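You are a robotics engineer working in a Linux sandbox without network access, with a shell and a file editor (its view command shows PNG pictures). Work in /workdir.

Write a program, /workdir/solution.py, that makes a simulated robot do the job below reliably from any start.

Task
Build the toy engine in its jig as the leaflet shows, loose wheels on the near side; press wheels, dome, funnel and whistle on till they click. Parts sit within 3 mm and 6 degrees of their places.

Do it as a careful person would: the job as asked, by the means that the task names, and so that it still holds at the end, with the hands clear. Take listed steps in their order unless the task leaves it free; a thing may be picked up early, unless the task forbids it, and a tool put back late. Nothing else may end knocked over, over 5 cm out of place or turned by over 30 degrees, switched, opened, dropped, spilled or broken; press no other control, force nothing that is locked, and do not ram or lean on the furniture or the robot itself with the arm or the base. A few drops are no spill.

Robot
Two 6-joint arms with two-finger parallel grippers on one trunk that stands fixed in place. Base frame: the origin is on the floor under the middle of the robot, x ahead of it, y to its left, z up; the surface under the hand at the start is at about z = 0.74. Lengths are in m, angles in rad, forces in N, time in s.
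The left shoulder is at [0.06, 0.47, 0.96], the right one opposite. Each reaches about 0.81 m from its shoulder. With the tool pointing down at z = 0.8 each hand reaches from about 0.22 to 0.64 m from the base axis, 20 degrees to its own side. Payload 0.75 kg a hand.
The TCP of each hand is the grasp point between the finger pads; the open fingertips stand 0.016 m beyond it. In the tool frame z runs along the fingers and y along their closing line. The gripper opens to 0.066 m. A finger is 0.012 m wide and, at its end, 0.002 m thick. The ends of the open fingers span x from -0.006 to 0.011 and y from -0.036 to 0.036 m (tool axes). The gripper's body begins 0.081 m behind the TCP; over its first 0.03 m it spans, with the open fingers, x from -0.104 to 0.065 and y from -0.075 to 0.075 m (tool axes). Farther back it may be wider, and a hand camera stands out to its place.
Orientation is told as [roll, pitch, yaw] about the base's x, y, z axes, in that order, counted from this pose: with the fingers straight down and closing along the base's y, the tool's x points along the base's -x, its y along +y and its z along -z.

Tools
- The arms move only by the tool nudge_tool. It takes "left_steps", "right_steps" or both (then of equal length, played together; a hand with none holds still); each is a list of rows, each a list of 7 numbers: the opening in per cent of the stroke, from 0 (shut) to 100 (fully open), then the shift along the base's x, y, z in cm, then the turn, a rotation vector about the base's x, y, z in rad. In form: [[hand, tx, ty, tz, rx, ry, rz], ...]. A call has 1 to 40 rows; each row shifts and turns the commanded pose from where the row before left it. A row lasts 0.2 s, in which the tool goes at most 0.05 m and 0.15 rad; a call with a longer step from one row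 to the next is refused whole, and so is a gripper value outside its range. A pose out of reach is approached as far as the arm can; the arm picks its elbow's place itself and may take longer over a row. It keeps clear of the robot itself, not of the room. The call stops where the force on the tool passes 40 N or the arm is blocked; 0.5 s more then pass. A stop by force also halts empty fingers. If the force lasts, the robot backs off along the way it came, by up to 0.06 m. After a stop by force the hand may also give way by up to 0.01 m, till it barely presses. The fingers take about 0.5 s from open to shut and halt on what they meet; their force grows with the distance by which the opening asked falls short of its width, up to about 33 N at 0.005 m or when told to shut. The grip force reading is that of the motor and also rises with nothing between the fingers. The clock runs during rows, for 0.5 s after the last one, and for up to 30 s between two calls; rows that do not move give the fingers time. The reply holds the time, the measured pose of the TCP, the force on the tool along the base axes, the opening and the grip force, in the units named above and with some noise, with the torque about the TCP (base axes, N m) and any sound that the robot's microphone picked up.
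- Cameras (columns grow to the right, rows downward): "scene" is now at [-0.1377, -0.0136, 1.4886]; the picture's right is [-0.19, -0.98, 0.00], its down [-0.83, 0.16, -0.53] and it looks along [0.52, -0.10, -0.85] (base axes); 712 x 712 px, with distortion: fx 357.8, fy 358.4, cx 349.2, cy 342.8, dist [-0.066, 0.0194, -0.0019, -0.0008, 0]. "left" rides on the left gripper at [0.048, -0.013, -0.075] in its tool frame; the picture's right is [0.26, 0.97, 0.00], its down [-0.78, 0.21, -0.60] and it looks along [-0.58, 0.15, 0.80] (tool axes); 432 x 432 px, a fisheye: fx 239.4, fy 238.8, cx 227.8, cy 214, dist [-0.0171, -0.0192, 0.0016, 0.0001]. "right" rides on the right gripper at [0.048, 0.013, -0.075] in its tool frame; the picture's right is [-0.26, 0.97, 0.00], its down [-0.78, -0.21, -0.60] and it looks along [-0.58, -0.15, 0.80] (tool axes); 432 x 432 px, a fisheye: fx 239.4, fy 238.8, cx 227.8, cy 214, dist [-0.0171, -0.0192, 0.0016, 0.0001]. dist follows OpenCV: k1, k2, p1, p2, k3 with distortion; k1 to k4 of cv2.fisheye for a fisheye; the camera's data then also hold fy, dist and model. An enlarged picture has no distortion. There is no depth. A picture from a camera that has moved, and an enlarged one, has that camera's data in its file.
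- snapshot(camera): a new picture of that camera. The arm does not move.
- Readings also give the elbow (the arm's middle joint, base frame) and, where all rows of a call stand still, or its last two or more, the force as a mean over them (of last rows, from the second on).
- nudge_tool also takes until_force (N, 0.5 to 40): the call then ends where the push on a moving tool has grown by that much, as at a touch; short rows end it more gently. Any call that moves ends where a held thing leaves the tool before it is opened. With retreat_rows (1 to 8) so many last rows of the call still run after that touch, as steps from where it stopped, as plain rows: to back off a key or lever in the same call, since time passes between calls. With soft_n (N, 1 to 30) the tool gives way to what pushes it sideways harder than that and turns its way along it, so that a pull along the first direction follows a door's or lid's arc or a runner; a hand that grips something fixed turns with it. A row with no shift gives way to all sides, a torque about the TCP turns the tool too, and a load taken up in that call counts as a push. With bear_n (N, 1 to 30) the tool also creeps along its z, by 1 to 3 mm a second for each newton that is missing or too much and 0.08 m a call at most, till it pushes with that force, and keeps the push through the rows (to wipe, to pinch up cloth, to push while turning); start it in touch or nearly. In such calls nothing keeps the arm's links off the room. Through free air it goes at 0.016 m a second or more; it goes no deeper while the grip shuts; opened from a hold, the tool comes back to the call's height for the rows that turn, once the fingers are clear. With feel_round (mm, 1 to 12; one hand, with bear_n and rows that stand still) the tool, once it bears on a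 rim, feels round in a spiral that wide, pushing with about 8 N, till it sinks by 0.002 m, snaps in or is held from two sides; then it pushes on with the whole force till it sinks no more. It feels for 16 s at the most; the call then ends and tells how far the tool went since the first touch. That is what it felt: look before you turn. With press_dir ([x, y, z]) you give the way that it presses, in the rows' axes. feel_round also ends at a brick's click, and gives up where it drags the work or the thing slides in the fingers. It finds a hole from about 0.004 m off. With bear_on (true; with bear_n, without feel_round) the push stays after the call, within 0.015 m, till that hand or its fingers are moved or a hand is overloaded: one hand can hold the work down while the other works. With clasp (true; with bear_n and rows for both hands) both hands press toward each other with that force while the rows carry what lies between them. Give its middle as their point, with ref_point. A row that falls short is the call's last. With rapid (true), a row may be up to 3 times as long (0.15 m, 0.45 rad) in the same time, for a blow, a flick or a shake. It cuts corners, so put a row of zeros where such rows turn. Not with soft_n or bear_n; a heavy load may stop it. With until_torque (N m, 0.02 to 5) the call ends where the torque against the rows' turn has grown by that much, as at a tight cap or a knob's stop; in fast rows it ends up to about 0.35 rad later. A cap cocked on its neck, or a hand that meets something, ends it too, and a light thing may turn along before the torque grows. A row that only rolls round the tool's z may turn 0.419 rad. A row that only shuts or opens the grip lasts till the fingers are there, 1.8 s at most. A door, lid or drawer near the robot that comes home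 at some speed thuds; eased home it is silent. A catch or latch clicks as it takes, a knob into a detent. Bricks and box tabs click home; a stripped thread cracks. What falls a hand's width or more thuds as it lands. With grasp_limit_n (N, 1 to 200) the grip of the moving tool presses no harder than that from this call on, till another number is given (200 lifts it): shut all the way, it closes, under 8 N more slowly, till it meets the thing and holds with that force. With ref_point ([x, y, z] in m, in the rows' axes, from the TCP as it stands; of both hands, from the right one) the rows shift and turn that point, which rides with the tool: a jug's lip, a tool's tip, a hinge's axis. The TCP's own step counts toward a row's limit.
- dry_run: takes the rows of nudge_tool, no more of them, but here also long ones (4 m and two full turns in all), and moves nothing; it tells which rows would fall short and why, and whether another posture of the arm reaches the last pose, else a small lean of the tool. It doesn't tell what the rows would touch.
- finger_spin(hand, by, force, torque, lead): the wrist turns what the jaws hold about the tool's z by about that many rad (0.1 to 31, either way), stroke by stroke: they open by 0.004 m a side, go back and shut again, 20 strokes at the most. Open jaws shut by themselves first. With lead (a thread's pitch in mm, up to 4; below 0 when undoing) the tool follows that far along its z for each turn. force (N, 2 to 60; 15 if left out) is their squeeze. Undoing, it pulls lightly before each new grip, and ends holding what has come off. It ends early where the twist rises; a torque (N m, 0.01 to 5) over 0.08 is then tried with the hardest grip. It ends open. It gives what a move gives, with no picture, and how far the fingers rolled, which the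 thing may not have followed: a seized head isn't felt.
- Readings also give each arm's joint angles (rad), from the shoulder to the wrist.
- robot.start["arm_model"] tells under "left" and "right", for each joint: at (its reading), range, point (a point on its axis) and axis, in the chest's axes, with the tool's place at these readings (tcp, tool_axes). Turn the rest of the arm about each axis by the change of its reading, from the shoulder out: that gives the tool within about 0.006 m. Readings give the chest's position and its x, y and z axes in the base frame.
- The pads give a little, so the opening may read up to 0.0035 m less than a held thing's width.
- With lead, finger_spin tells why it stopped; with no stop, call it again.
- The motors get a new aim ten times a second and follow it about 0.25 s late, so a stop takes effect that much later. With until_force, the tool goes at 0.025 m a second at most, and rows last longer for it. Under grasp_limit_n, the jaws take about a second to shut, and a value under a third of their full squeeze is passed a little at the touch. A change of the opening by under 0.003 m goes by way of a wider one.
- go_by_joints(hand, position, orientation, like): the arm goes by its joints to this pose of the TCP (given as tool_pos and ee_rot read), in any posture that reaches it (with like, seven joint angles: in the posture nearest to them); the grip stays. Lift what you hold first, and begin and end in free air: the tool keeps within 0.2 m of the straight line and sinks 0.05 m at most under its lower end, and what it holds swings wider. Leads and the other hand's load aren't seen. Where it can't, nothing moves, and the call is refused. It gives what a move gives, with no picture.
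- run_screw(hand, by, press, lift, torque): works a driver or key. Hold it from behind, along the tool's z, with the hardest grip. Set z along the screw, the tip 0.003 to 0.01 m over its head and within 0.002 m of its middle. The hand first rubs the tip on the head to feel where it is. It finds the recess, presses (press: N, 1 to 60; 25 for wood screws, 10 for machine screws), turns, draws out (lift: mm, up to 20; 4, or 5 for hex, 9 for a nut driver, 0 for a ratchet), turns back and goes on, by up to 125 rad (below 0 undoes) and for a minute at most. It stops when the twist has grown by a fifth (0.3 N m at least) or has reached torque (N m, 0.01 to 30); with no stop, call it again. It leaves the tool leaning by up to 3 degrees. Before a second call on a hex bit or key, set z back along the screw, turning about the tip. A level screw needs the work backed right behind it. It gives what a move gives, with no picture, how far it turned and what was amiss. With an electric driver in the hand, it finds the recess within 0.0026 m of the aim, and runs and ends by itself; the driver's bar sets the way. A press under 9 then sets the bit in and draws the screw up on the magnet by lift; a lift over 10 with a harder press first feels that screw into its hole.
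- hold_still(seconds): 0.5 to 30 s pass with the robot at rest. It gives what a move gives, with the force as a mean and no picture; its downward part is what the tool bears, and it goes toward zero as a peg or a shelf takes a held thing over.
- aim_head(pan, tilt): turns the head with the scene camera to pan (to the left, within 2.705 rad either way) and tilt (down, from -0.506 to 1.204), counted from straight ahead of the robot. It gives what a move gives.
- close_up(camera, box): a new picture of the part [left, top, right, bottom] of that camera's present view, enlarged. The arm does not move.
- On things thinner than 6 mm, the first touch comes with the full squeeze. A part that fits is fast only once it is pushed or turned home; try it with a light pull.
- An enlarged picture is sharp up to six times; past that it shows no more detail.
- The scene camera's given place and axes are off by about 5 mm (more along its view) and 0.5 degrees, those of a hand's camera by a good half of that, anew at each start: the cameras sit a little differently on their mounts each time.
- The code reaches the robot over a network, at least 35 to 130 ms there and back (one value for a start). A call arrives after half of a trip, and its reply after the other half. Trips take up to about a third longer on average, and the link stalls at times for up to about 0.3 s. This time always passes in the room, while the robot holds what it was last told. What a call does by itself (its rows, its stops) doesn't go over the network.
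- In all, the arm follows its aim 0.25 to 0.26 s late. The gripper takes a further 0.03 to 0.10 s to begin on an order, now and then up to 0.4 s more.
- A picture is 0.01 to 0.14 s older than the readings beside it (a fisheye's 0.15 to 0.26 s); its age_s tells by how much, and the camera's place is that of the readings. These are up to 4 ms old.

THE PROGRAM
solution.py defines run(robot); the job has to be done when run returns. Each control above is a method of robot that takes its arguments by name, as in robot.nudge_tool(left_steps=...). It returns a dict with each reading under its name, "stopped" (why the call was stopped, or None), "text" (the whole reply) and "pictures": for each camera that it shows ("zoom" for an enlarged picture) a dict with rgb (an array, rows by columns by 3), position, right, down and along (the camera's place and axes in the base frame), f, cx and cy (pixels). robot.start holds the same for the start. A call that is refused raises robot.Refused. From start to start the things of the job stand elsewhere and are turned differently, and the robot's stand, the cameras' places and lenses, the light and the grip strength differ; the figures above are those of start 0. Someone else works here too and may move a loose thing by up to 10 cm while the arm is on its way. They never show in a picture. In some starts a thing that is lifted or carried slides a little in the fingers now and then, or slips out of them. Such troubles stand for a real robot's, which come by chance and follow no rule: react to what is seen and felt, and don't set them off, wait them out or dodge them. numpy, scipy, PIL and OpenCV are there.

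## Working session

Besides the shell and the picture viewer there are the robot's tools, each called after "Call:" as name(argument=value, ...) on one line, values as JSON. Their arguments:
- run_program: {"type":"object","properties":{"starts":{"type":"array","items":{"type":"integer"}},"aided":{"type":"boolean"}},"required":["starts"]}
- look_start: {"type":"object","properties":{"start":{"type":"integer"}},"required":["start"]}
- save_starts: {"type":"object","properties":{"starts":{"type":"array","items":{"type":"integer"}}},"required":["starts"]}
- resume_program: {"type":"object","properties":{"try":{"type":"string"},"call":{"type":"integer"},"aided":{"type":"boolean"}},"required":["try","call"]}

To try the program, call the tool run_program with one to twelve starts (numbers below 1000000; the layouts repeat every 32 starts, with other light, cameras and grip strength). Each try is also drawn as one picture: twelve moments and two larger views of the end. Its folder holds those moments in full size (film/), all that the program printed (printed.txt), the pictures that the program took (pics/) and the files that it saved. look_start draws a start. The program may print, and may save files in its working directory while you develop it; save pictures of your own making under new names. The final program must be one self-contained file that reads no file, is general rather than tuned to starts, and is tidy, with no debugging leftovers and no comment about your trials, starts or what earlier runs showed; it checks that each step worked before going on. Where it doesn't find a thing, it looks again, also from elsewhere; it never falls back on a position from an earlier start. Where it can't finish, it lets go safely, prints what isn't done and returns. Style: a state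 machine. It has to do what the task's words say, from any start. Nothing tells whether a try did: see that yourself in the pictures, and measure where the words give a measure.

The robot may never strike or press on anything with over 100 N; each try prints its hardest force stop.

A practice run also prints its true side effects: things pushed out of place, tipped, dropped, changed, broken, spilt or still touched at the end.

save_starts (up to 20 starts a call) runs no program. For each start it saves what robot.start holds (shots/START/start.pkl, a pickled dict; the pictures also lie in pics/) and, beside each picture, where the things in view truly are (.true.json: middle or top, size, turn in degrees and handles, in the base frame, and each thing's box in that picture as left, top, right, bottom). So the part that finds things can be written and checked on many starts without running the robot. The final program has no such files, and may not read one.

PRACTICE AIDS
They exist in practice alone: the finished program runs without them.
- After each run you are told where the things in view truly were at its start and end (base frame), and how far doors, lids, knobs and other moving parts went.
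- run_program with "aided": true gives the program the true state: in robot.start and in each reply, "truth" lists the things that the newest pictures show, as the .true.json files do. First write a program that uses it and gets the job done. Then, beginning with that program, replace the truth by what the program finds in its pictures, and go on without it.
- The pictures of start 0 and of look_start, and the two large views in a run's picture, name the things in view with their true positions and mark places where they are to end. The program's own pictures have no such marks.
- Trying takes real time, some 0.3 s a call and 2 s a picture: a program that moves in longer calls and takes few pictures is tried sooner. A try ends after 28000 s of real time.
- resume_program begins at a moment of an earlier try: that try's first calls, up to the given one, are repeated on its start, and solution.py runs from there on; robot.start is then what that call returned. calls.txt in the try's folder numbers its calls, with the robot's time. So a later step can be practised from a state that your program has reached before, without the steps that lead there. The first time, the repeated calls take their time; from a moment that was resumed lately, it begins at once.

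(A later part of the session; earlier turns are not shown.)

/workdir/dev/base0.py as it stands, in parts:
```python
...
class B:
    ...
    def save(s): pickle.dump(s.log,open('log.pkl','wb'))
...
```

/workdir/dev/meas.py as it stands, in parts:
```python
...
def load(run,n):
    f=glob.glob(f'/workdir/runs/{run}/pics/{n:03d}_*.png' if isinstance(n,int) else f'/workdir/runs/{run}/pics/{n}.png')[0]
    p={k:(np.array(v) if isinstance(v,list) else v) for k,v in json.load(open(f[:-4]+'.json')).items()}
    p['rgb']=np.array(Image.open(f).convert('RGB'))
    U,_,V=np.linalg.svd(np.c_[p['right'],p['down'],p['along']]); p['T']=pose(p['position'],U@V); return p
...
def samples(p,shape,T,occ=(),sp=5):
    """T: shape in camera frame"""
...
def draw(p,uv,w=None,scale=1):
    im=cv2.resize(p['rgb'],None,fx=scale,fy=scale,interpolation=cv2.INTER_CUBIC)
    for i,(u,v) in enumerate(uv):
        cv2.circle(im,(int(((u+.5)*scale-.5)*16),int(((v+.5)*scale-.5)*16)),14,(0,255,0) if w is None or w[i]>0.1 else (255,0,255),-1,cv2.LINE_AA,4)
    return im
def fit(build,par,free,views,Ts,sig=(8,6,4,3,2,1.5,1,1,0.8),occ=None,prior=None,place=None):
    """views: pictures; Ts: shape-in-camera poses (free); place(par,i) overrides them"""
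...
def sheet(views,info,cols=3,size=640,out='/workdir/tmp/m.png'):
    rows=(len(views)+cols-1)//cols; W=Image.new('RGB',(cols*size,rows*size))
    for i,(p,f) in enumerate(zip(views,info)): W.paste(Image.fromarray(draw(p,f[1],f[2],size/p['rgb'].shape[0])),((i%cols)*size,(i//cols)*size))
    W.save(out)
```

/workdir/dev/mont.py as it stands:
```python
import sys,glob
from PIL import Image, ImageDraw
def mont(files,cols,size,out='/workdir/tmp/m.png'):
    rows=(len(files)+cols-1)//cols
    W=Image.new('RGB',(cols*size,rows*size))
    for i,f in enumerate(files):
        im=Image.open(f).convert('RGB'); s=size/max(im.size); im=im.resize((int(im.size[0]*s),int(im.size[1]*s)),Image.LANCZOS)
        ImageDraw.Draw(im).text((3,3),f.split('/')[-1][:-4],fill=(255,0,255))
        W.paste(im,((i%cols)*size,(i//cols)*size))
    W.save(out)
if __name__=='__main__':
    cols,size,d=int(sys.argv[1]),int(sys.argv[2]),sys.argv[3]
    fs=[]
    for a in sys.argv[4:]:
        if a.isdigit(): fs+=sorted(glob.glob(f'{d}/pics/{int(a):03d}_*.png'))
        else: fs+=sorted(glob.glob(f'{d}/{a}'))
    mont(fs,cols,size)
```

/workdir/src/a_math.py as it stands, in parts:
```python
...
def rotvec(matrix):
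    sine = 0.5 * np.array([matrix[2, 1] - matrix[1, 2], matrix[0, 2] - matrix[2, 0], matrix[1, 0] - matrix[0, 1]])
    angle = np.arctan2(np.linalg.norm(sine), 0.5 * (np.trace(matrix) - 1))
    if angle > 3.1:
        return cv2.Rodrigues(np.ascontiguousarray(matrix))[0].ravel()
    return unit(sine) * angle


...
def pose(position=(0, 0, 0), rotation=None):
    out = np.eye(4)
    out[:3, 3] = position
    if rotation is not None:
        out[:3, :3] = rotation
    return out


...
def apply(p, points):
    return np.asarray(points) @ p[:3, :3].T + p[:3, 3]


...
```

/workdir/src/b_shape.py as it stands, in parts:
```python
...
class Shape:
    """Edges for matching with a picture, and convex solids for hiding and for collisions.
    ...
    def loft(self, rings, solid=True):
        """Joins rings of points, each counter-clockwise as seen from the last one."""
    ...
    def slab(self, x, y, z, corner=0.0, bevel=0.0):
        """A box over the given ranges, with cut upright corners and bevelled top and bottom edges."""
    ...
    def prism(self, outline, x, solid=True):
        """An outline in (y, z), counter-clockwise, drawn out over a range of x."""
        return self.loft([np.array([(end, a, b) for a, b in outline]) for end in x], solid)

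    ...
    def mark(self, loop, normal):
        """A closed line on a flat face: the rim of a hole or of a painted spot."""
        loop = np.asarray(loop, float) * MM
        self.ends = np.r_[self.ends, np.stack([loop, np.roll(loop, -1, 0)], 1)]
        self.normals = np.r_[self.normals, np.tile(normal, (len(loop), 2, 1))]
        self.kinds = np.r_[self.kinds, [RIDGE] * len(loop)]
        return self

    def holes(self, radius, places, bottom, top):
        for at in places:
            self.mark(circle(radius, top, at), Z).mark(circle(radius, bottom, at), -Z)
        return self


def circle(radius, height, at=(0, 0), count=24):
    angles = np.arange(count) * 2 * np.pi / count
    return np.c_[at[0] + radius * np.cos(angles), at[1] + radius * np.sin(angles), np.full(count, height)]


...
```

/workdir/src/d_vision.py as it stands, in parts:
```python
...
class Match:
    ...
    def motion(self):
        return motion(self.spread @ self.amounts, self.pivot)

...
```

View /workdir/tmp/m.png

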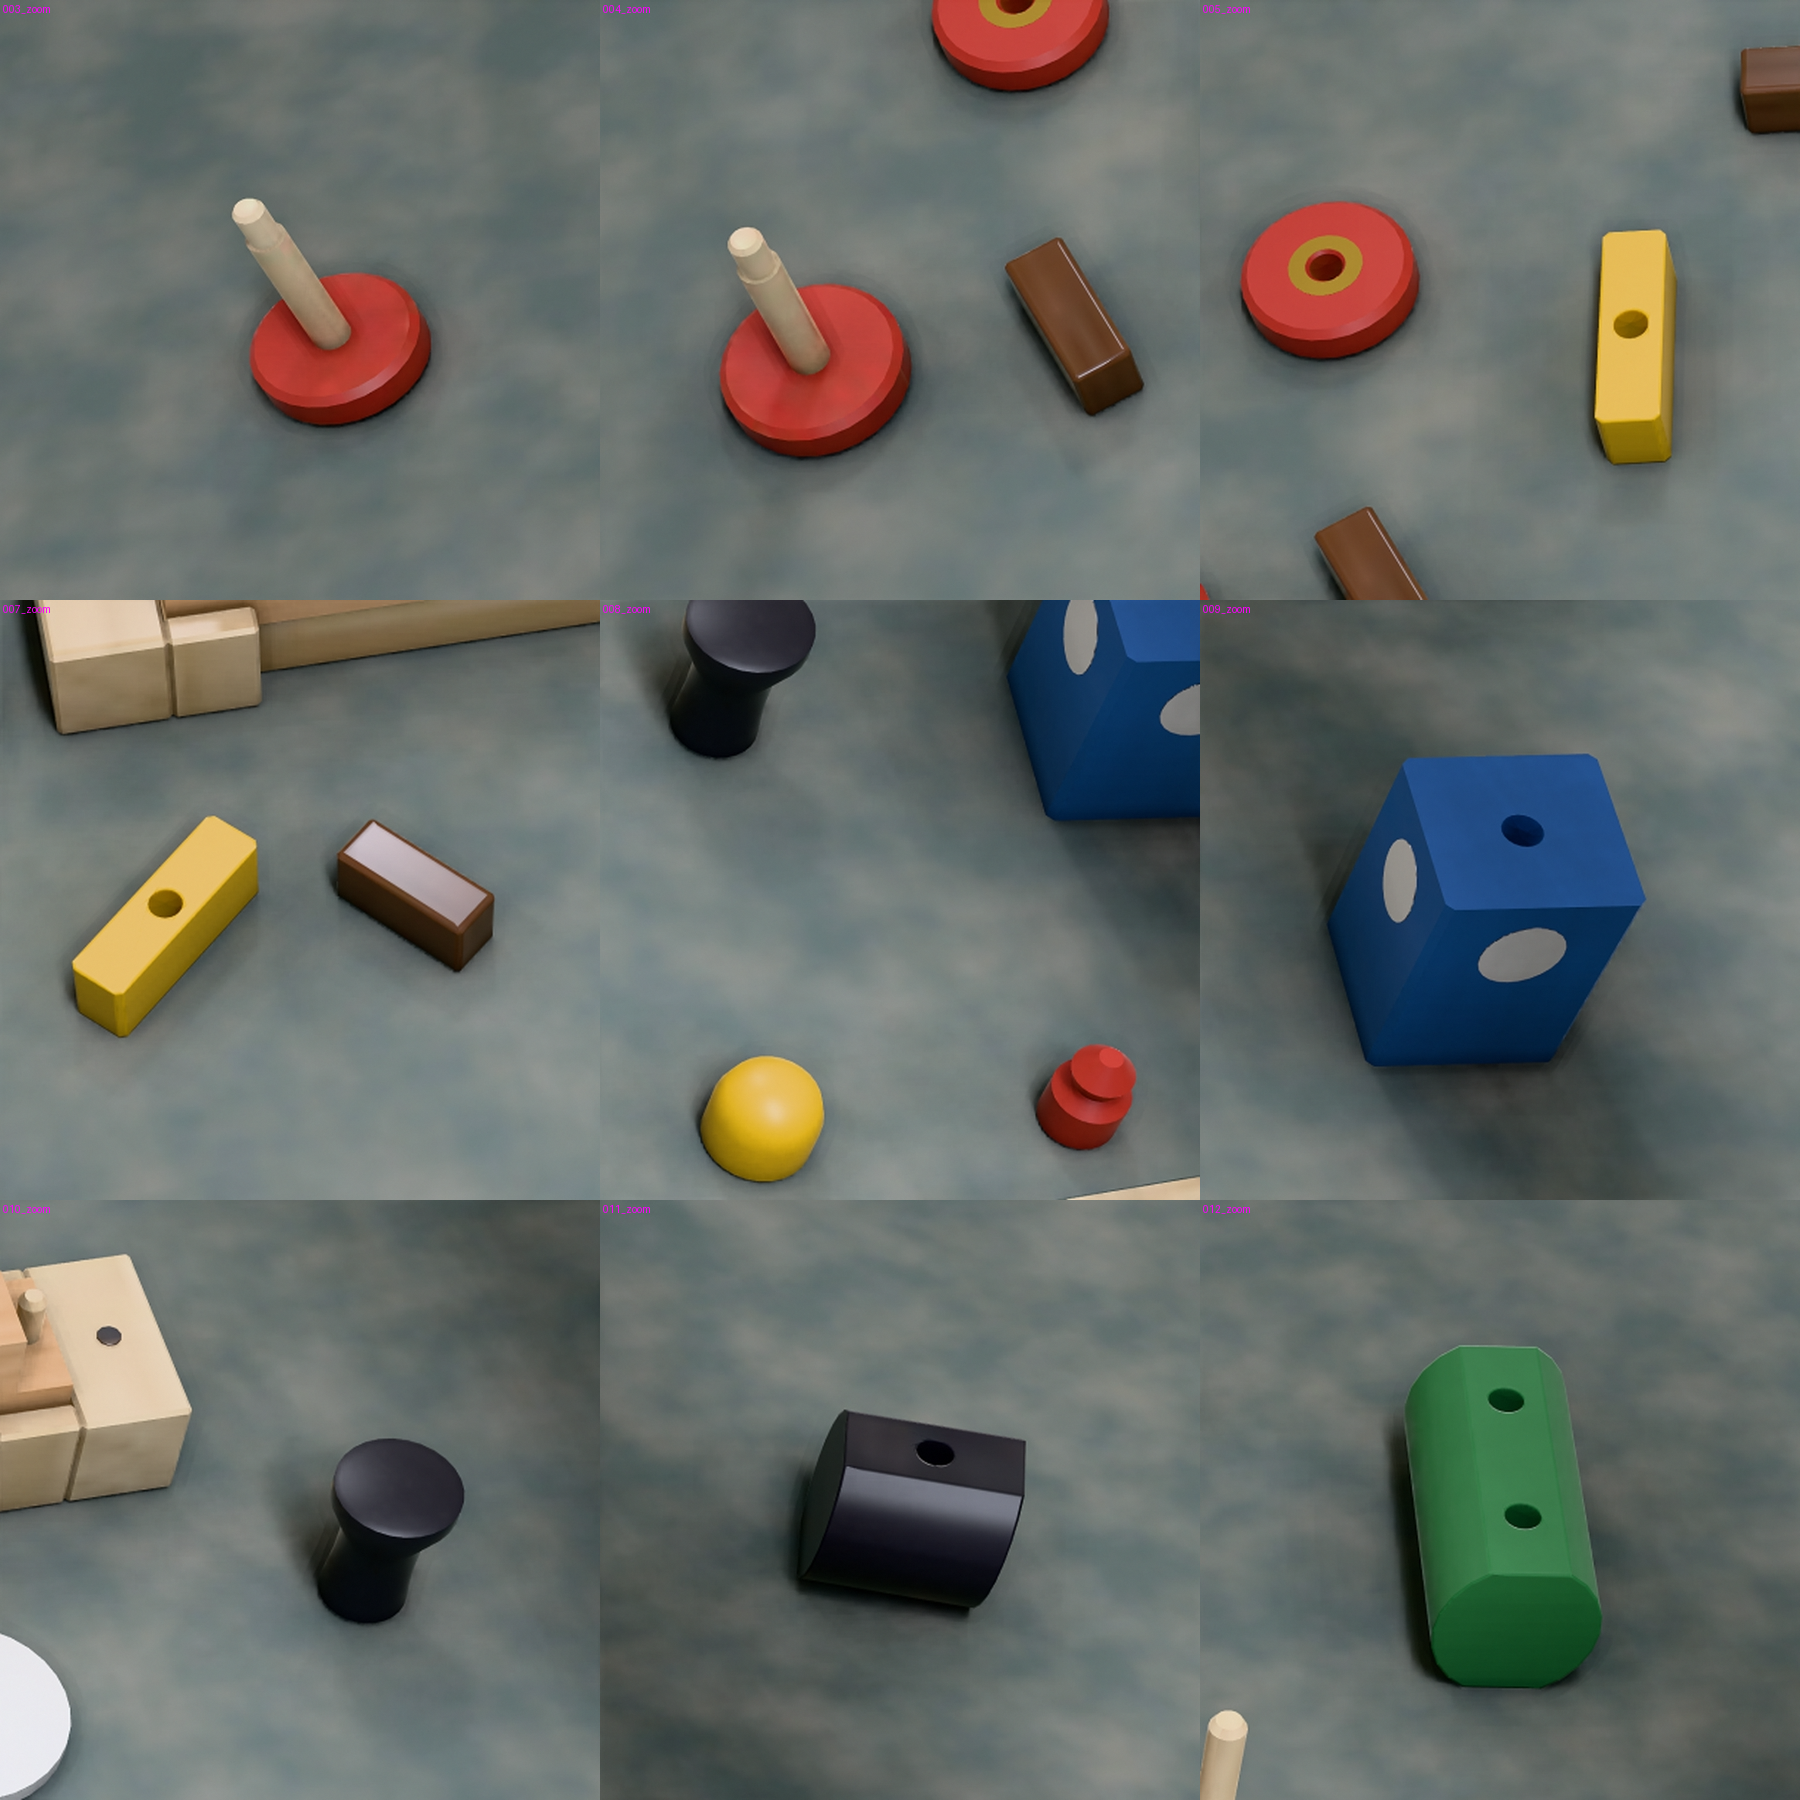

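```bash
cd /workdir && cat > dev/mparts.py <<'EOF'
exec(open('/workdir/dev/meas.py').read())
J=pose([.4805,-.1975,.74]); Ts=pickle.load(open('/workdir/tmp/Ts.pkl','rb'))
CAM=J@inv(Ts[1])
def ground(p,u,v,z=0):
    u*=712/600; v*=712/600; d=CAM[:3,:3]@[(u-p['cx'])/p['f'],(v-p['cy'])/p['f'],1]; return (CAM[:3,3]+d*(0.74+z*MM-CAM[2,3])/d[2])*1000
place=lambda par,i: inv(CAM)@pose([par['x']*MM,par['y']*MM,.74],rot(Z*par.get('yaw',0)*DEG))
O=lambda p:type('o',(),p)
def axle(p):
    g=O(p); return Shape().lathe([(g.r-g.c,0),(g.r,g.c),(g.r,g.h-g.c),(g.r-g.c,g.h)]).lathe([(g.s,g.h-1),(g.s,g.sh),(g.t,g.sh+.01),(g.t,g.H-g.tz),(g.t-g.tc,g.H)],pieces=[(0,1),(2,4)])
def wheel(p):
    g=O(p); return Shape().lathe([(g.r-g.c,0),(g.r,g.c),(g.r,g.h-g.c),(g.r-g.c,g.h)]).mark(circle(g.ring,g.h),Z).mark(circle(g.hole,g.h),Z).mark(circle(g.bore,g.h-g.cs),Z)
def keeper(p):
    g=O(p); return Shape().slab((-g.a,g.a),(-g.b,g.b),(0,g.h),g.corner,g.bev)
def beam(p):
    g=O(p); return Shape().slab((-g.a,g.a),(-g.b,g.b),(0,g.h),g.corner).holes(g.hole,[(0,0)],0,g.h)
def cab(p):
    g=O(p); s=beam(p)
    for k in range(4):
        R=rot(Z*k*np.pi/2); c=circle(g.wr,g.a); s.mark(np.c_[c[:,2],c[:,0],c[:,1]+g.wz]@R.T,R@X)
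    return s
def drum(p):
    g=O(p); a=np.arcsin(g.h/2/g.r); t=np.linspace(-a,a,9); o=np.r_[np.c_[g.r*np.cos(t),g.h/2+g.r*np.sin(t)],np.c_[-g.r*np.cos(t),g.h/2-g.r*np.sin(t)]]
    return Shape().prism(o,(-g.a,g.a)).holes(g.hole,[(g.hx,0),(-g.hx,0)] if 'hx' in p else [(0,0)],0,g.h)
def lathe(p):
    n=sum(k[0]=='r' for k in p); pr=[(p[f'r{i}'],p.get(f'z{i}',0)) for i in range(n)]
    return Shape().lathe(pr,pieces=[(i,i+1) for i in range(n-1)])
def L(*pr): return {**{f'r{i}':r for i,(r,z) in enumerate(pr)},**{f'z{i}':z for i,(r,z) in enumerate(pr) if i}}
AX=dict(r=22,c=1.5,h=12,s=5,sh=54,t=4,H=66,tz=2,tc=1.2)
jobs=[(3,axle,AX,(333,338,12),None),(4,axle,AX,(212,362,12),None),(5,wheel,dict(r=22,c=1.5,h=12,ring=9.5,hole=5,bore=4.2,cs=1),(125,265,12),None),
(4,keeper,dict(a=7.5,b=20,h=19,corner=.8,bev=.8),(467,308,19),113),(7,beam,dict(a=8,b=29,h=20,corner=1,hole=4.5),(165,303,20),43),(5,beam,dict(a=8,b=29,h=20,corner=1,hole=4.5),(431,324,20),83),
(9,cab,dict(a=26,b=26,h=66,corner=2,hole=5.5,wr=12,wz=46),(322,231,66),None),(11,drum,dict(a=26,r=25,h=44,hole=5.5),(335,253,44),None),(12,drum,dict(a=51,r=25,h=44,hole=5.5,hx=26),(314,258,44),None),
(10,lathe,L((12,0),(12,12),(10.5,26),(16,38),(16,44)),(398,288,44),0),(8,lathe,L((14,0),(14,12),(12.5,17),(9.5,21),(5,23.4),(1,24)),(162,530,0),0),(8,lathe,L((10,0),(10,14),(5,16),(5,18),(7,19),(7,21),(2.7,27)),(511,457,27),0)]
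tr=json.load(open('/workdir/shots/0/pics/000_scene.true.json'))['things']
V=[];I=[]
import sys
for n,b,par,g,yaw in jobs:
    p=load('005_start0',n); xy=ground(p,*g); par=dict(par,x=xy[0],y=xy[1])
    t=min(tr,key=lambda t:np.hypot(*(np.array(t['centre'][:2])*1e3-xy[:2])))
    if b not in(axle,wheel,lathe): par['yaw']=t['yaw']
    if b is not lathe: print(t['name'],t['centre'],t['size'],t['yaw'])
    par,_,info=fit(b,par,[k for k in('x','y','yaw') if k in par],[p],[np.eye(4)],sig=(3,3,3,3,3,3,2),place=place)
    par,_,info=fit(b,par,list(par),[p],[np.eye(4)],sig=(3,3,3,3,2,2,2,1.5,1.5),place=place)
    V.append(p); I+=info
sheet(V,I,4,500)
EOF
python3 dev/mparts.py | grep -v "^{'x'"
```

```text
wheeled axle [0.462, 0.298, 0.773] [0.044, 0.044, 0.066] -92.0
{'r': (21.93, 0.02), 'c': (2.01, 0.03), 'h': (12.32, 0.07), 's': (5.01, 0.03), 'sh': (54.04, 0.11), 't': (3.81, 0.06), 'H': (64.83, 0.11), 'tz': (2.16, 0.61), 'tc': (0.49, 0.08), 'x': (462.4, 0.05), 'y': (296.36, 0.03)}
wheeled axle [0.33, 0.175, 0.773] [0.044, 0.044, 0.066] 126.0
{'r': (21.86, 0.02), 'c': (1.97, 0.03), 'h': (12.15, 0.08), 's': (4.86, 0.03), 'sh': (52.91, 0.12), 't': (4.04, 0.05), 'H': (64.41, 0.12), 'tz': (3.86, 0.55), 'tc': (0.78, 0.07), 'x': (329.24, 0.05), 'y': (174.6, 0.02)}
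loose red wheel [0.428, 0.121, 0.746] [0.044, 0.042, 0.012] 128.0
{'r': (21.91, 0.02), 'c': (1.94, 0.03), 'h': (12.15, 0.08), 'ring': (9.51, 0.04), 'hole': (5.05, 0.05), 'bore': (4.2, 0.71), 'cs': (1.0, 0.71), 'x': (428.17, 0.06), 'y': (121.0, 0.02)}
walnut keeper [0.328, 0.112, 0.749] [0.015, 0.04, 0.019] 113.0
{'a': (7.05, 0.5), 'b': (19.35, 0.38), 'h': (18.06, 0.62), 'corner': (0.09, 0.49), 'bev': (0.85, 0.43), 'x': (327.3, 0.36), 'y': (112.48, 0.48), 'yaw': (112.53, 0.17)}
yellow buffer beam [0.377, -0.068, 0.75] [0.016, 0.058, 0.02] 43.0
{'a': (8.03, 0.02), 'b': (29.1, 0.04), 'h': (18.54, 0.09), 'corner': (1.83, 0.05), 'hole': (4.3, 0.05), 'x': (377.63, 0.06), 'y': (-65.49, 0.03), 'yaw': (43.61, 0.06)}
yellow buffer beam [0.39, 0.045, 0.75] [0.016, 0.058, 0.02] 83.0
{'a': (7.99, 0.02), 'b': (29.23, 0.05), 'h': (18.65, 0.12), 'corner': (1.28, 0.05), 'hole': (4.31, 0.05), 'x': (389.91, 0.08), 'y': (46.09, 0.02), 'yaw': (82.9, 0.05)}
blue cab [0.379, -0.497, 0.773] [0.052, 0.052, 0.066] 81.0
{'a': (25.69, 0.02), 'b': (26.3, 0.03), 'h': (65.26, 0.06), 'corner': (2.29, 0.04), 'hole': (5.45, 0.05), 'wr': (11.18, 0.07), 'wz': (46.34, 0.11), 'x': (377.03, 0.05), 'y': (-490.9, 0.04), 'yaw': (80.11, 0.05)}
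black smokebox [0.55, -0.584, 0.762] [0.052, 0.05, 0.044] 65.0
{'a': (25.86, 0.03), 'r': (24.93, 0.02), 'h': (43.1, 0.06), 'hole': (5.58, 0.07), 'x': (551.6, 0.05), 'y': (-581.62, 0.05), 'yaw': (64.52, 0.07)}
green boiler [0.649, -0.425, 0.762] [0.102, 0.05, 0.044] 168.0
{'a': (52.28, 0.05), 'r': (24.82, 0.02), 'h': (43.64, 0.05), 'hole': (5.46, 0.05), 'hx': (26.77, 0.08), 'x': (652.48, 0.06), 'y': (-424.09, 0.03), 'yaw': (166.85, 0.03)}
{'r0': (11.32, 0.09), 'r1': (10.96, 0.09), 'r2': (10.09, 0.14), 'r3': (16.35, 0.12), 'r4': (16.97, 0.03), 'z1': (11.22, 0.68), 'z2': (23.91, 0.25), 'z3': (36.25, 0.34), 'z4': (41.97, 0.15), 'x': (404.48, 0.12), 'y': (-384.93, 0.08)}
{'r0': (13.74, 0.07), 'r1': (13.86, 0.08), 'r2': (12.0, 0.19), 'r3': (9.74, 0.04), 'r4': (5.0, 0.71), 'r5': (1.0, 0.71), 'z1': (11.92, 0.41), 'z2': (17.78, 0.39), 'z3': (21.16, 0.15), 'z4': (23.4, 0.71), 'z5': (24.0, 0.71), 'x': (275.46, 0.08), 'y': (-350.11, 0.07)}Traceback (most recent call last):
  File "/workdir/dev/mparts.py", line 42, in <module>
    par,_,info=fit(b,par,list(par),[p],[np.eye(4)],sig=(3,3,3,3,2,2,2,1.5,1.5),place=place)
               ~~~^^^^^^^^^^^^^^^^^^^^^^^^^^^^^^^^^^^^^^^^^^^^^^^^^^^^^^^^^^^^^^^^^^^^^^^^^
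  File "<string>", line 60, in fit
  File "<string>", line 33, in pts
IndexError: index 432 is out of bounds for axis 0 with size 432
```

View /workdir/tmp/m.png

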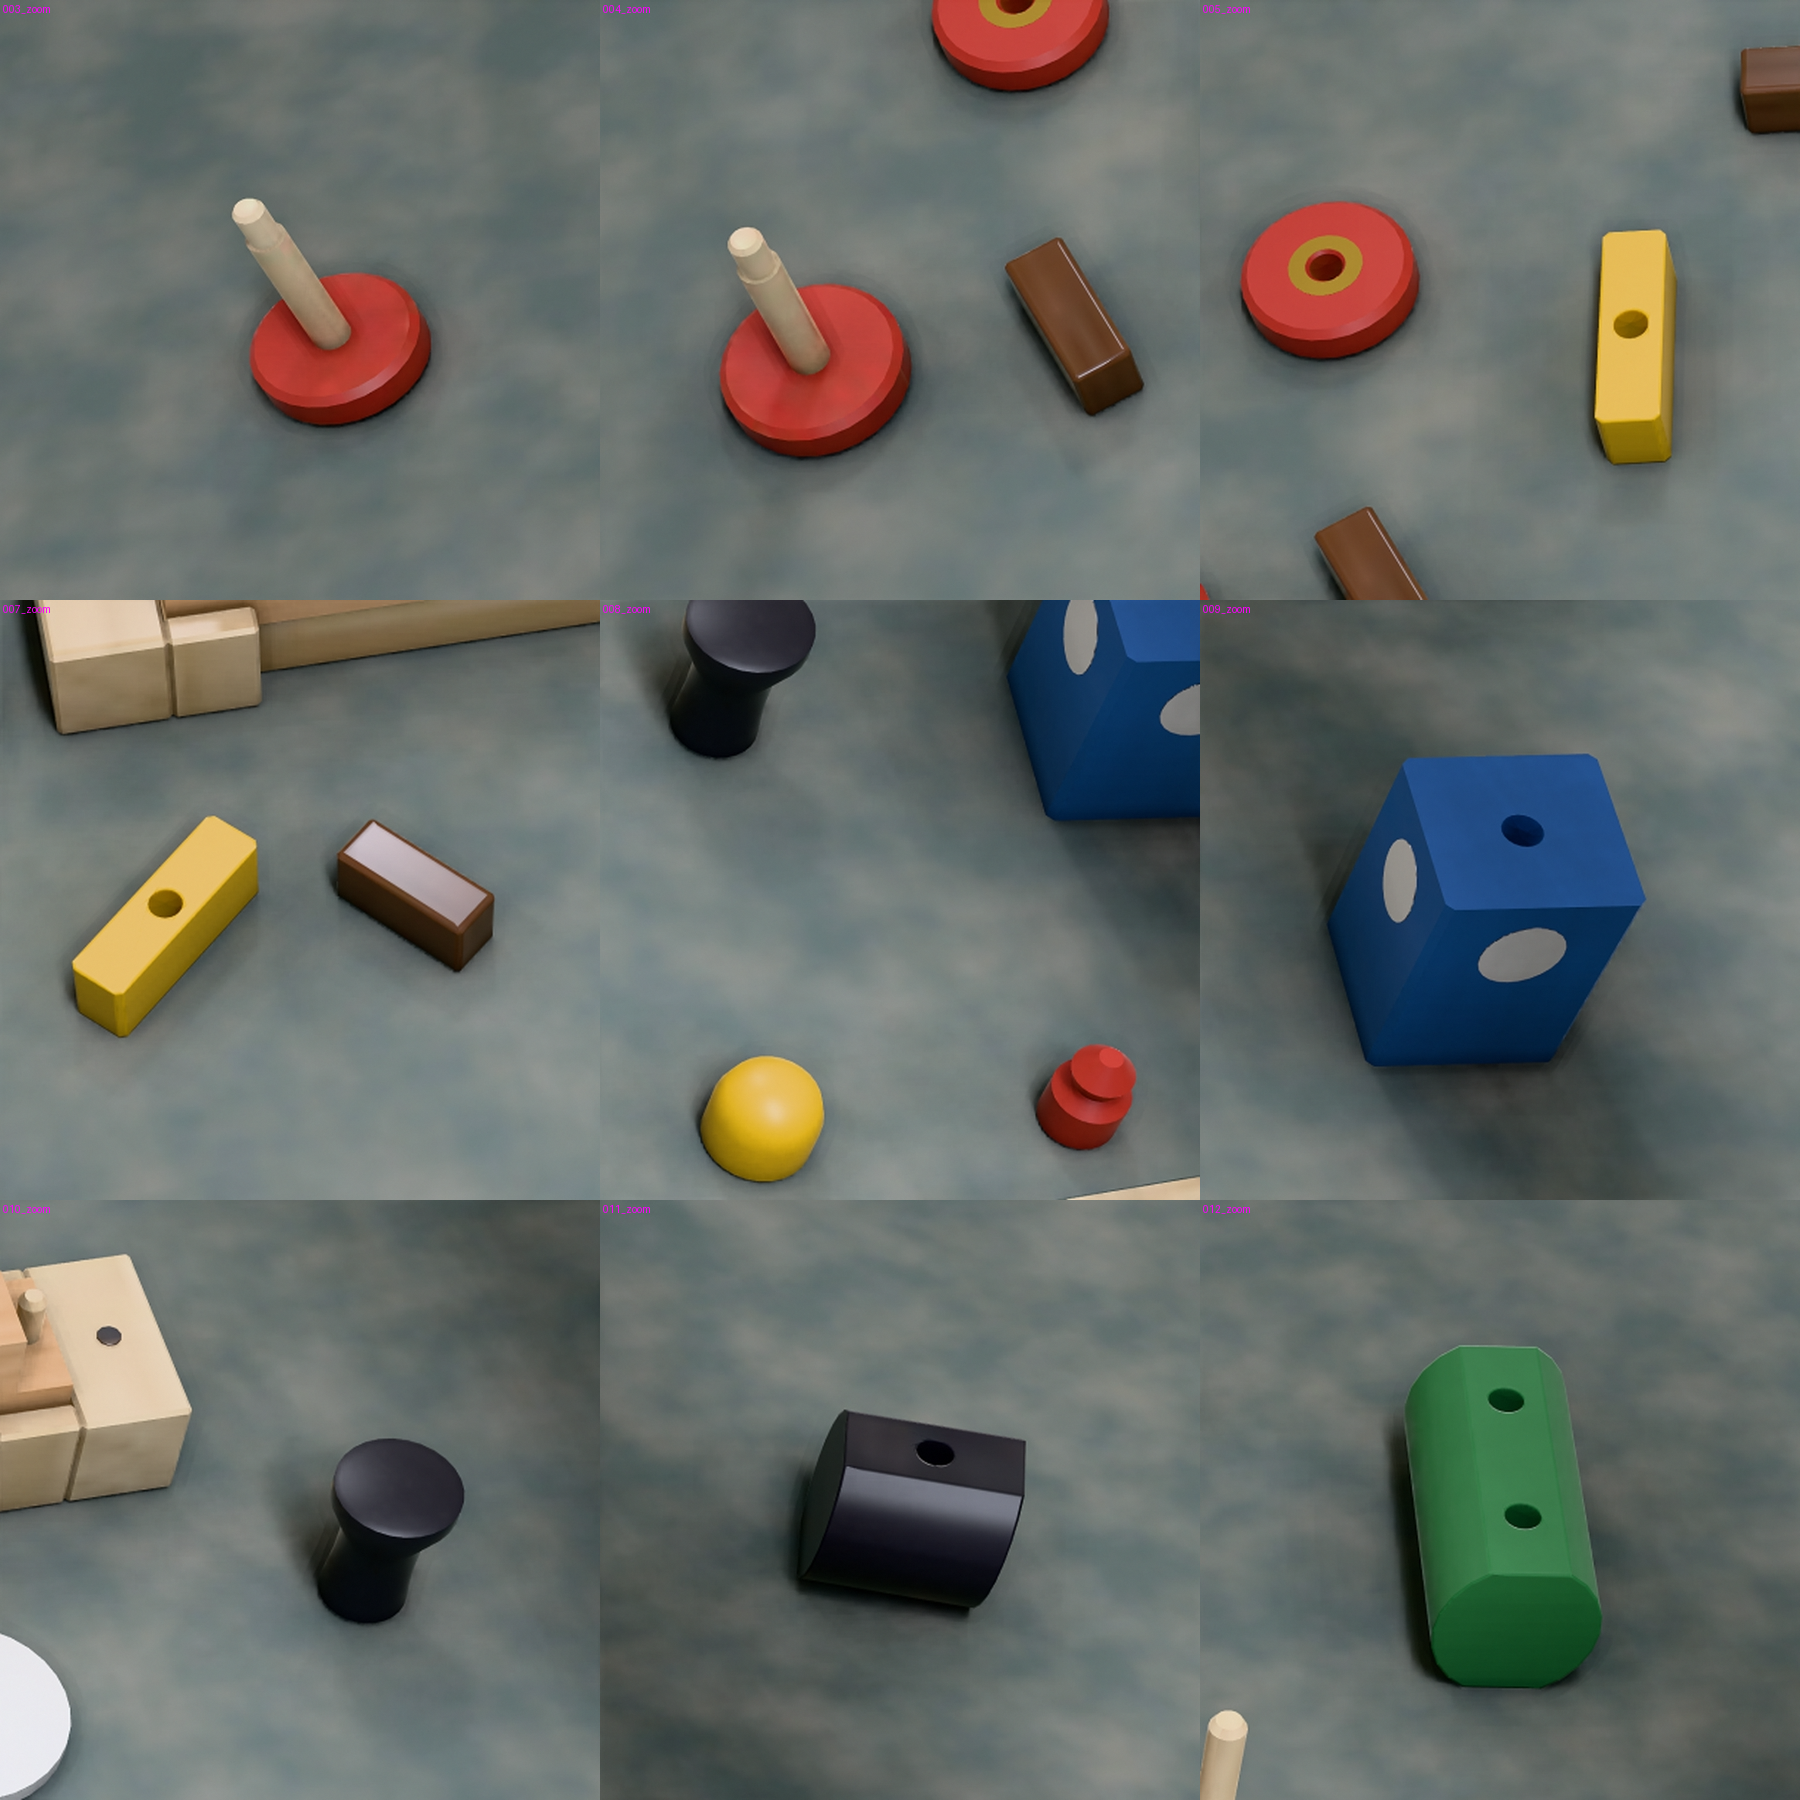

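```bash
cd /workdir && python3 - <<'EOF'
s=open('dev/mparts.py').read()
exec(s.split("tr=json.load")[0])
def ov(n,sh,xy,box):
    p=load('005_start0',n); T=inv(CAM)@pose([xy[0]*MM,xy[1]*MM,.74]); e,t,uv,nr=samples(p,sh,T,sp=3); im=draw(p,uv,None,3)
    u,v=uv.mean(0)*3; u=int(np.clip(u,box,2136-box)); v=int(np.clip(v,box,2136-box)); return cv2.resize(im[v-box:v+box,u-box:u+box],(500,500),interpolation=cv2.INTER_AREA)
def go(n,pr,g,box):
    p=load('005_start0',n); xy=ground(p,*g); par=dict(L(*pr),x=xy[0],y=xy[1])
    par,_,info=fit(lathe,par,['x','y'],[p],[np.eye(4)],sig=(3,3,3,3,3,3,2,2),place=place); return ov(n,lathe(par),(par['x'],par['y']),box)
ims=[go(8,[(10,0),(10,13),(5,15),(5,18),(7,19),(7,21),(2.7,26)],(511,457,26),260),go(10,[(11.5,0),(11.5,11),(10,24),(17,38),(17,42)],(398,288,42),400),go(8,[(14,0),(14,12),(12.3,17.5),(9.5,21.2),(5,23.4),(1,24)],(162,530,0),280)]
Image.fromarray(np.hstack(ims)).save('tmp/m1.png')
EOF
python3 dev/mont.py 4 420 runs/005_start0 21 24 28 31 22 25 29 32
```

```text
{'x': (265.04, 0.03), 'y': (-430.95, 0.03)}
{'x': (404.44, 0.03), 'y': (-384.89, 0.03)}
{'x': (275.55, 0.03), 'y': (-350.15, 0.03)}
```

View /workdir/tmp/m1.png

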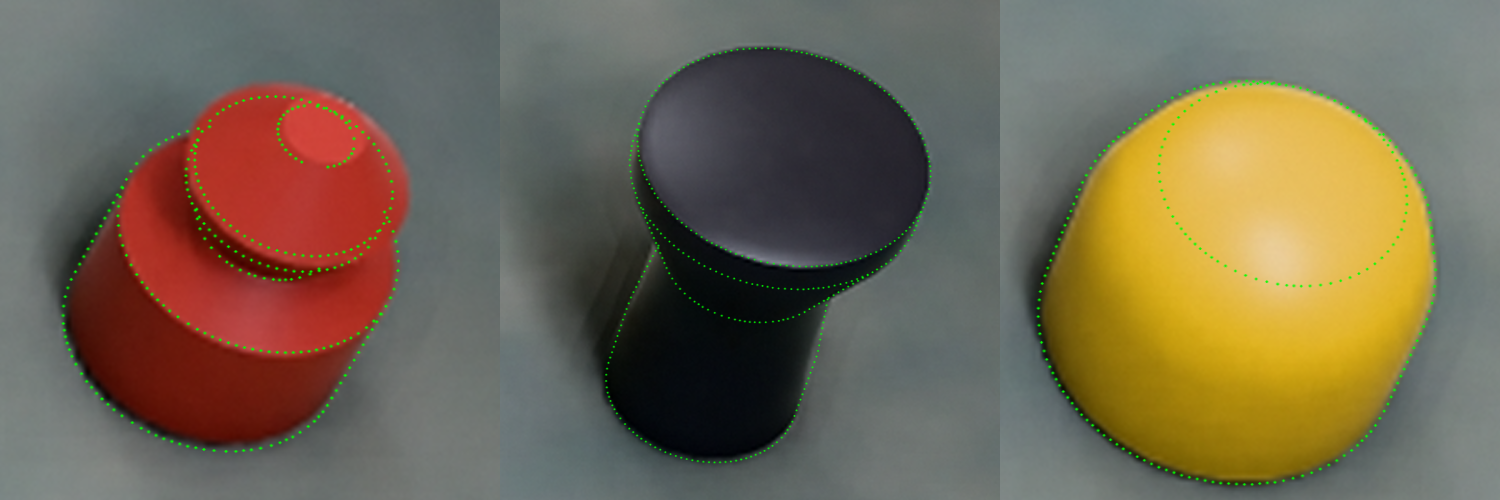

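View /workdir/tmp/m.png

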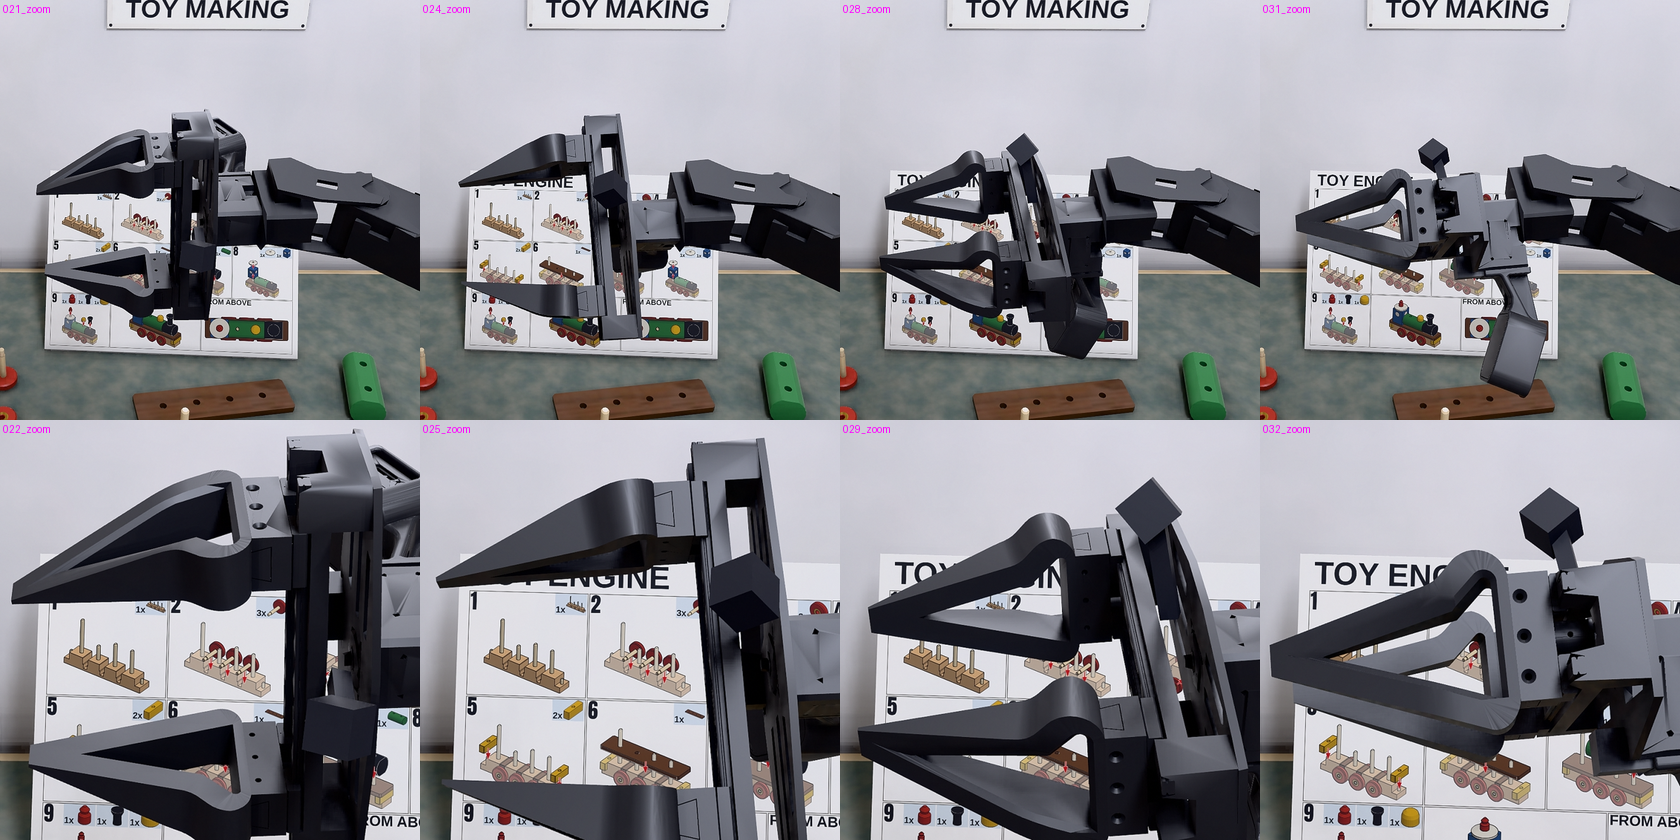

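```bash
cd /workdir && cat > dev/mfing.py <<'EOF'
exec(open('/workdir/dev/meas.py').read())
_ns={}; exec(open('/workdir/dev/base0.py').read(),_ns)
L=pickle.load(open('/workdir/runs/005_start0/log.pkl','rb'))
tools=[(pose(e['r']['right_tool_pos'],_ns['Rrpy'](e['r']['right_ee_rot'])),e['r']['right_finger_gap']) for e,n in zip(L,L[1:]) if 'right_tool_pos' in e['r'] and n['tag']=='zoom'][-8:]
O=lambda p:type('o',(),p)
def finger(g,k,gap):
    def ring(z,x0,x1,yi,yo):
        r=np.array([(x0,gap/2+yi,z),(x1,gap/2+yi,z),(x1,gap/2+yo,z),(x0,gap/2+yo,z)])*[1,k,1]
        return r if k>0 else r[::-1]
    return [ring(-30,g.xa1,g.xb1,g.yi1,g.yo1),ring(g.zt,g.xa0,g.xb0,g.yi0,g.yo0)]
def build(gap):
    def f(p):
        g=O(p); s=Shape()
        for k in (1,-1): s.loft(finger(g,k,gap))
        keep=(s.ends[:,:,2]>-29*MM).any(1); s.ends,s.normals,s.kinds=s.ends[keep],s.normals[keep],s.kinds[keep]
        return s
    return f
par=dict(xa0=-3,xb0=8,yi0=0,yo0=2.3,zt=16,xa1=-16,xb1=21,yi1=0,yo1=16)
if __name__=='__main__':
    print([t[1] for t in tools])
    V=[load('005_start0',n) for n in (22,25,29,32)]; T0=[inv(p['T'])@t[0] for p,t in zip(V,tools)]
    _,Ts,info=fit(build(66),par,[],V,T0,sig=(30,24,20,16,12,10,8,8,6,6,4,4,3))
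    p2,Ts,info=fit(build(66),par,['yo0','xa1','xb1','yi1','yo1','xb0'],V,Ts,sig=(3,3,3,3,3,3,2,2,2,2))
    for T,U in zip(Ts,T0): d=inv(U)@T; print(d[:3,3]*1e3,rotvec(d[:3,:3])/DEG)
    H=[load('005_start0','000_right'),load('005_start0','047_right')]
    M=pose([.0481,.0126,-.0744],np.array([[-0.2561,-0.7755,-0.5771],[0.9666,-0.2057,-0.1526],[-0.0004,-0.5969,0.8023]]))
    for p,gap in zip(H,(66,tools[-1][1]*1e3)):
        e,t,uv,nr=samples(p,build(gap)(p2),inv(M),sp=3); info.append((0,uv,None)); V.append(p)
    sheet(V,info,3,560); pickle.dump((p2,Ts),open('/workdir/tmp/fing.pkl','wb'))
EOF
python3 dev/mfing.py
```

```text
[0.0659, 0.0659, 0.0659, 0.0659, 0.0, 0.0, 0.0, 0.0]
{'yo0': (1.17, 0.06), 'xa1': (-10.95, 0.24), 'xb1': (22.24, 0.26), 'yi1': (0.24, 0.08), 'yo1': (16.6, 0.07), 'xb0': (10.43, 0.12)}
[ 4.71  3.03 -1.97] [-13.3   24.01  -2.65]
[-72.91   8.04  20.39] [ 5.26 -5.45 -3.09]
[ 25.04 -49.55   0.07] [-1.63  2.59  6.54]
[ -6.91 -15.89  -2.52] [-9.01  5.7  -6.71]
```

View /workdir/tmp/m.png

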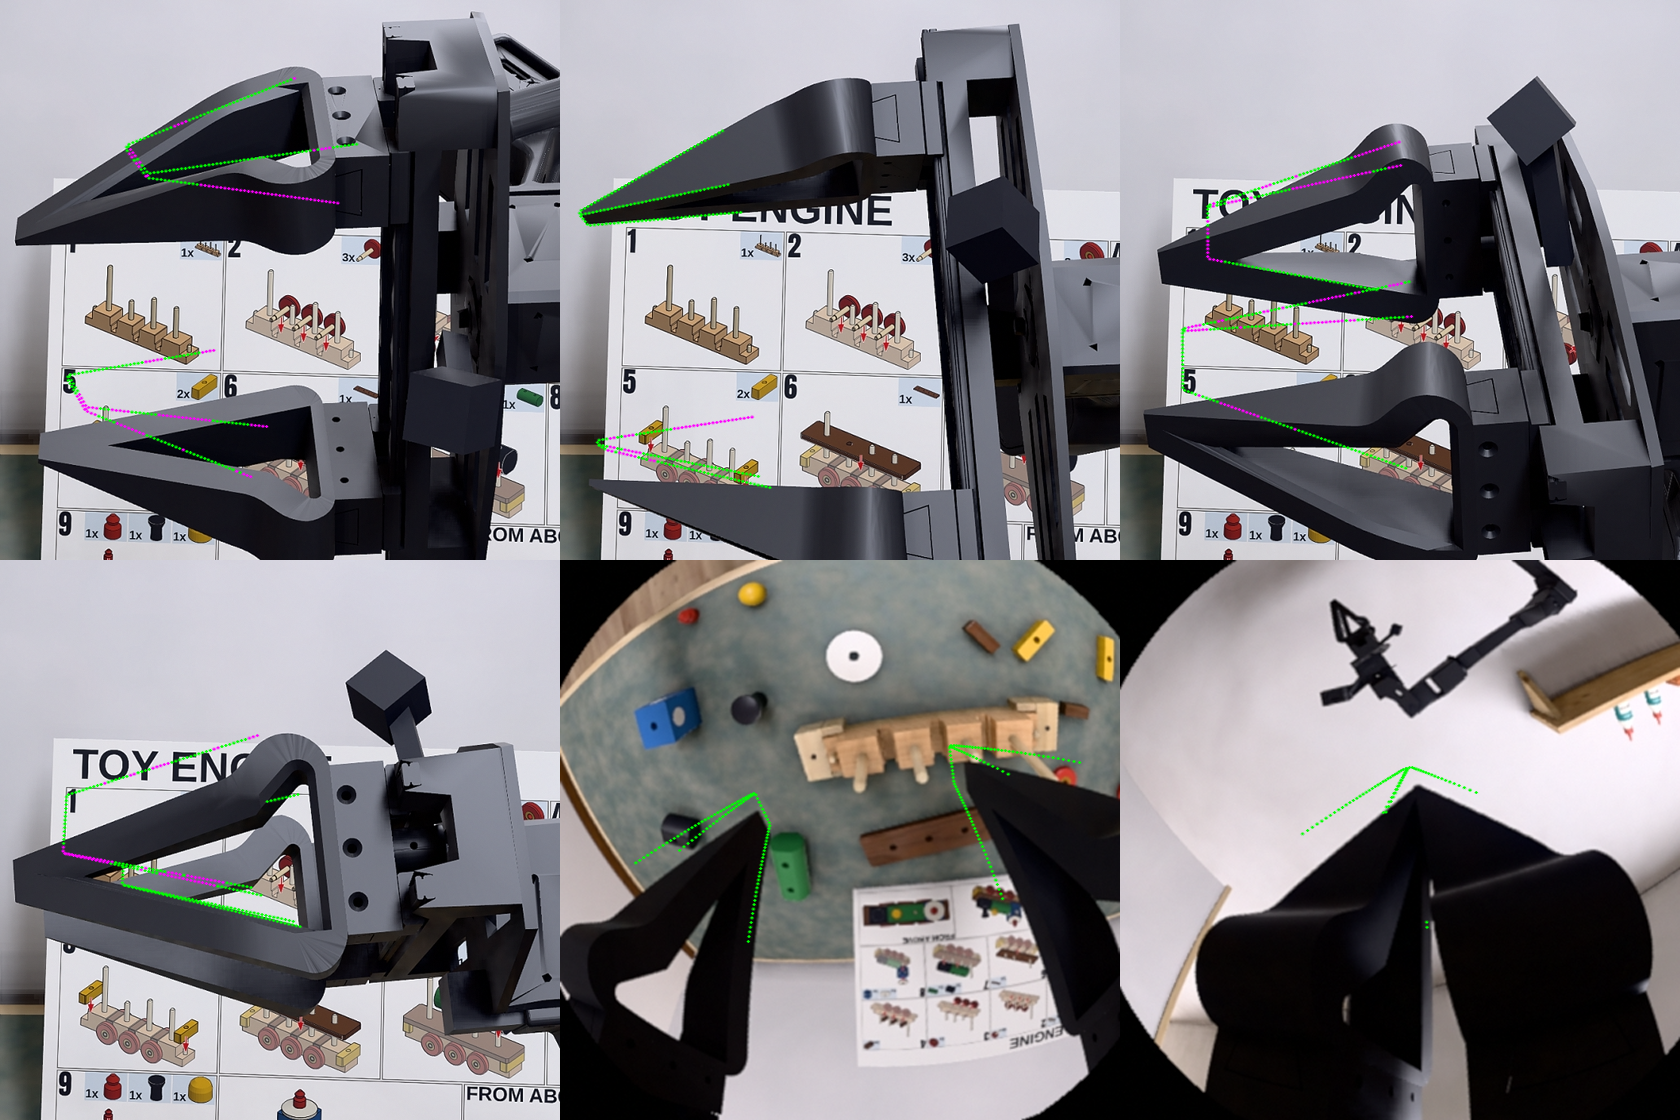

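```bash
cd /workdir && cat > dev/mfing2.py <<'EOF'
exec(open('/workdir/dev/mfing.py').read().split("if __name__")[0])
from scipy.optimize import least_squares
fk,ik=_ns['fk'],_ns['ik']
V=[load('005_start0',n) for n in (22,25,29,32,36,39,43,46)]
off=np.array([24,0,2,-76,10,-9])*1e-3
def true(T,off): return pose(*fk('right',ik('right',T[:3,3],T[:3,:3])+off))
# hand-picked tip corners in 560 px pictures: view, finger sign, x side, y side, pixel
pk=[(0,1,-1,1,(18,217)),(0,1,1,0,(15,245)),(0,-1,-1,1,(42,434)),(0,-1,1,1,(38,461)),(1,1,1,1,(21,213)),(1,-1,1,1,(30,486)),(2,1,1,1,(38,253)),(2,1,-1,0,(42,283)),(2,-1,1,1,(24,413)),(2,-1,-1,1,(28,444)),(3,-1,1,1,(13,300)),(3,-1,-1,1,(17,342))]
for sgn in (1,-1):
    def res(x):
        C=motion(x[:6],V[0]['T'][:3,3]); r=[]
        for v,k,a,b,px in pk:
            P=np.array([2.5+a*x[6]/2,k*sgn*(33+2*b),16])*MM; T=inv(C@V[v]['T'])@true(tools[v][0],off)
            r+=list(prj(V[v],apply(T,P[None]))[0]-np.array(px)*712/560)
        return np.r_[r,x[:3]/.003,x[3:6]/.005]
    s=least_squares(res,np.r_[np.zeros(6),10],loss='soft_l1',f_scale=3); print(sgn,s.cost,s.x*[1e3,1e3,1e3,57,57,57,1],s.fun[:-6].round(0))
    if sgn==1 or s.cost<best.cost: best=s
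C=motion(best.x[:6],V[0]['T'][:3,3]); T0=[inv(C@p['T'])@true(t[0],off) for p,t in zip(V,tools)]
names=['c%d'%i for i in range(6)]; par=dict(par,**{n:0. for n in names},gap=66.)
pl=lambda p,i: motion(np.array([p[n] for n in names])*[MM,MM,MM,.01,.01,.01],T0[0][:3,3])@T0[i]
bld=lambda p: build(p['gap'])(p)
p2,Ts,info=fit(bld,par,names+['xa1','xb1','yo1'],V[:4],T0[:4],sig=(3,)*14,place=pl)
p2,Ts,info=fit(bld,p2,names+['yo0','xa1','xb1','yi1','yo1','xb0','xa0','gap'],V[:4],T0[:4],sig=(3,)*10+(2,)*6,place=pl)
for i in (4,6):
    e,t,uv,nr=samples(V[i],build(0)(p2),pl(p2,i)); info.append((0,uv,None))
sheet(V[:4]+[V[4],V[6]],info,3,560); pickle.dump((p2,[pl(p2,i) for i in range(8)]),open('/workdir/tmp/fing.pkl','wb'))
EOF
python3 dev/mfing2.py
```

```text
1 61.99405923855683 [-13.1  -10.56   6.82  -0.17  -0.19   0.1    9.99] [-0. -4.  1. -3. -2.  0.  1. -3.  1. -2.  0. -3. -1.  1. -1.  6.  1.  2.  2.  4. -0.  2. -2.  1.]
-1 6545.110383801735 [-819.13   13.27   -0.94  -11.16  -19.88    0.31   13.29] [   2.  142.    5.  110.  -11. -260.   -7. -289.   -2.  145.    1. -316.  -16.   48.  -23.   34.    7. -189.   -0. -205.   13.    6.    6.  -26.]
{'c0': (1.76, 0.03), 'c1': (-1.54, 0.02), 'c2': (-14.34, 0.17), 'c3': (2.23, 0.03), 'c4': (-0.12, 0.07), 'c5': (3.81, 0.04), 'xa1': (-16.75, 0.03), 'xb1': (20.37, 0.03), 'yo1': (19.9, 0.04)}
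{'c0': (0.92, 0.06), 'c1': (-1.29, 0.09), 'c2': (-12.38, 0.69), 'c3': (1.03, 0.02), 'c4': (0.11, 0.07), 'c5': (0.3, 0.04), 'yo0': (1.38, 0.04), 'xa1': (-18.63, 0.03), 'xb1': (17.55, 0.03), 'yi1': (4.8, 0.04), 'yo1': (22.08, 0.04), 'xb0': (8.49, 0.03), 'xa0': (-1.57, 0.03), 'gap': (65.76, 0.11)}
```

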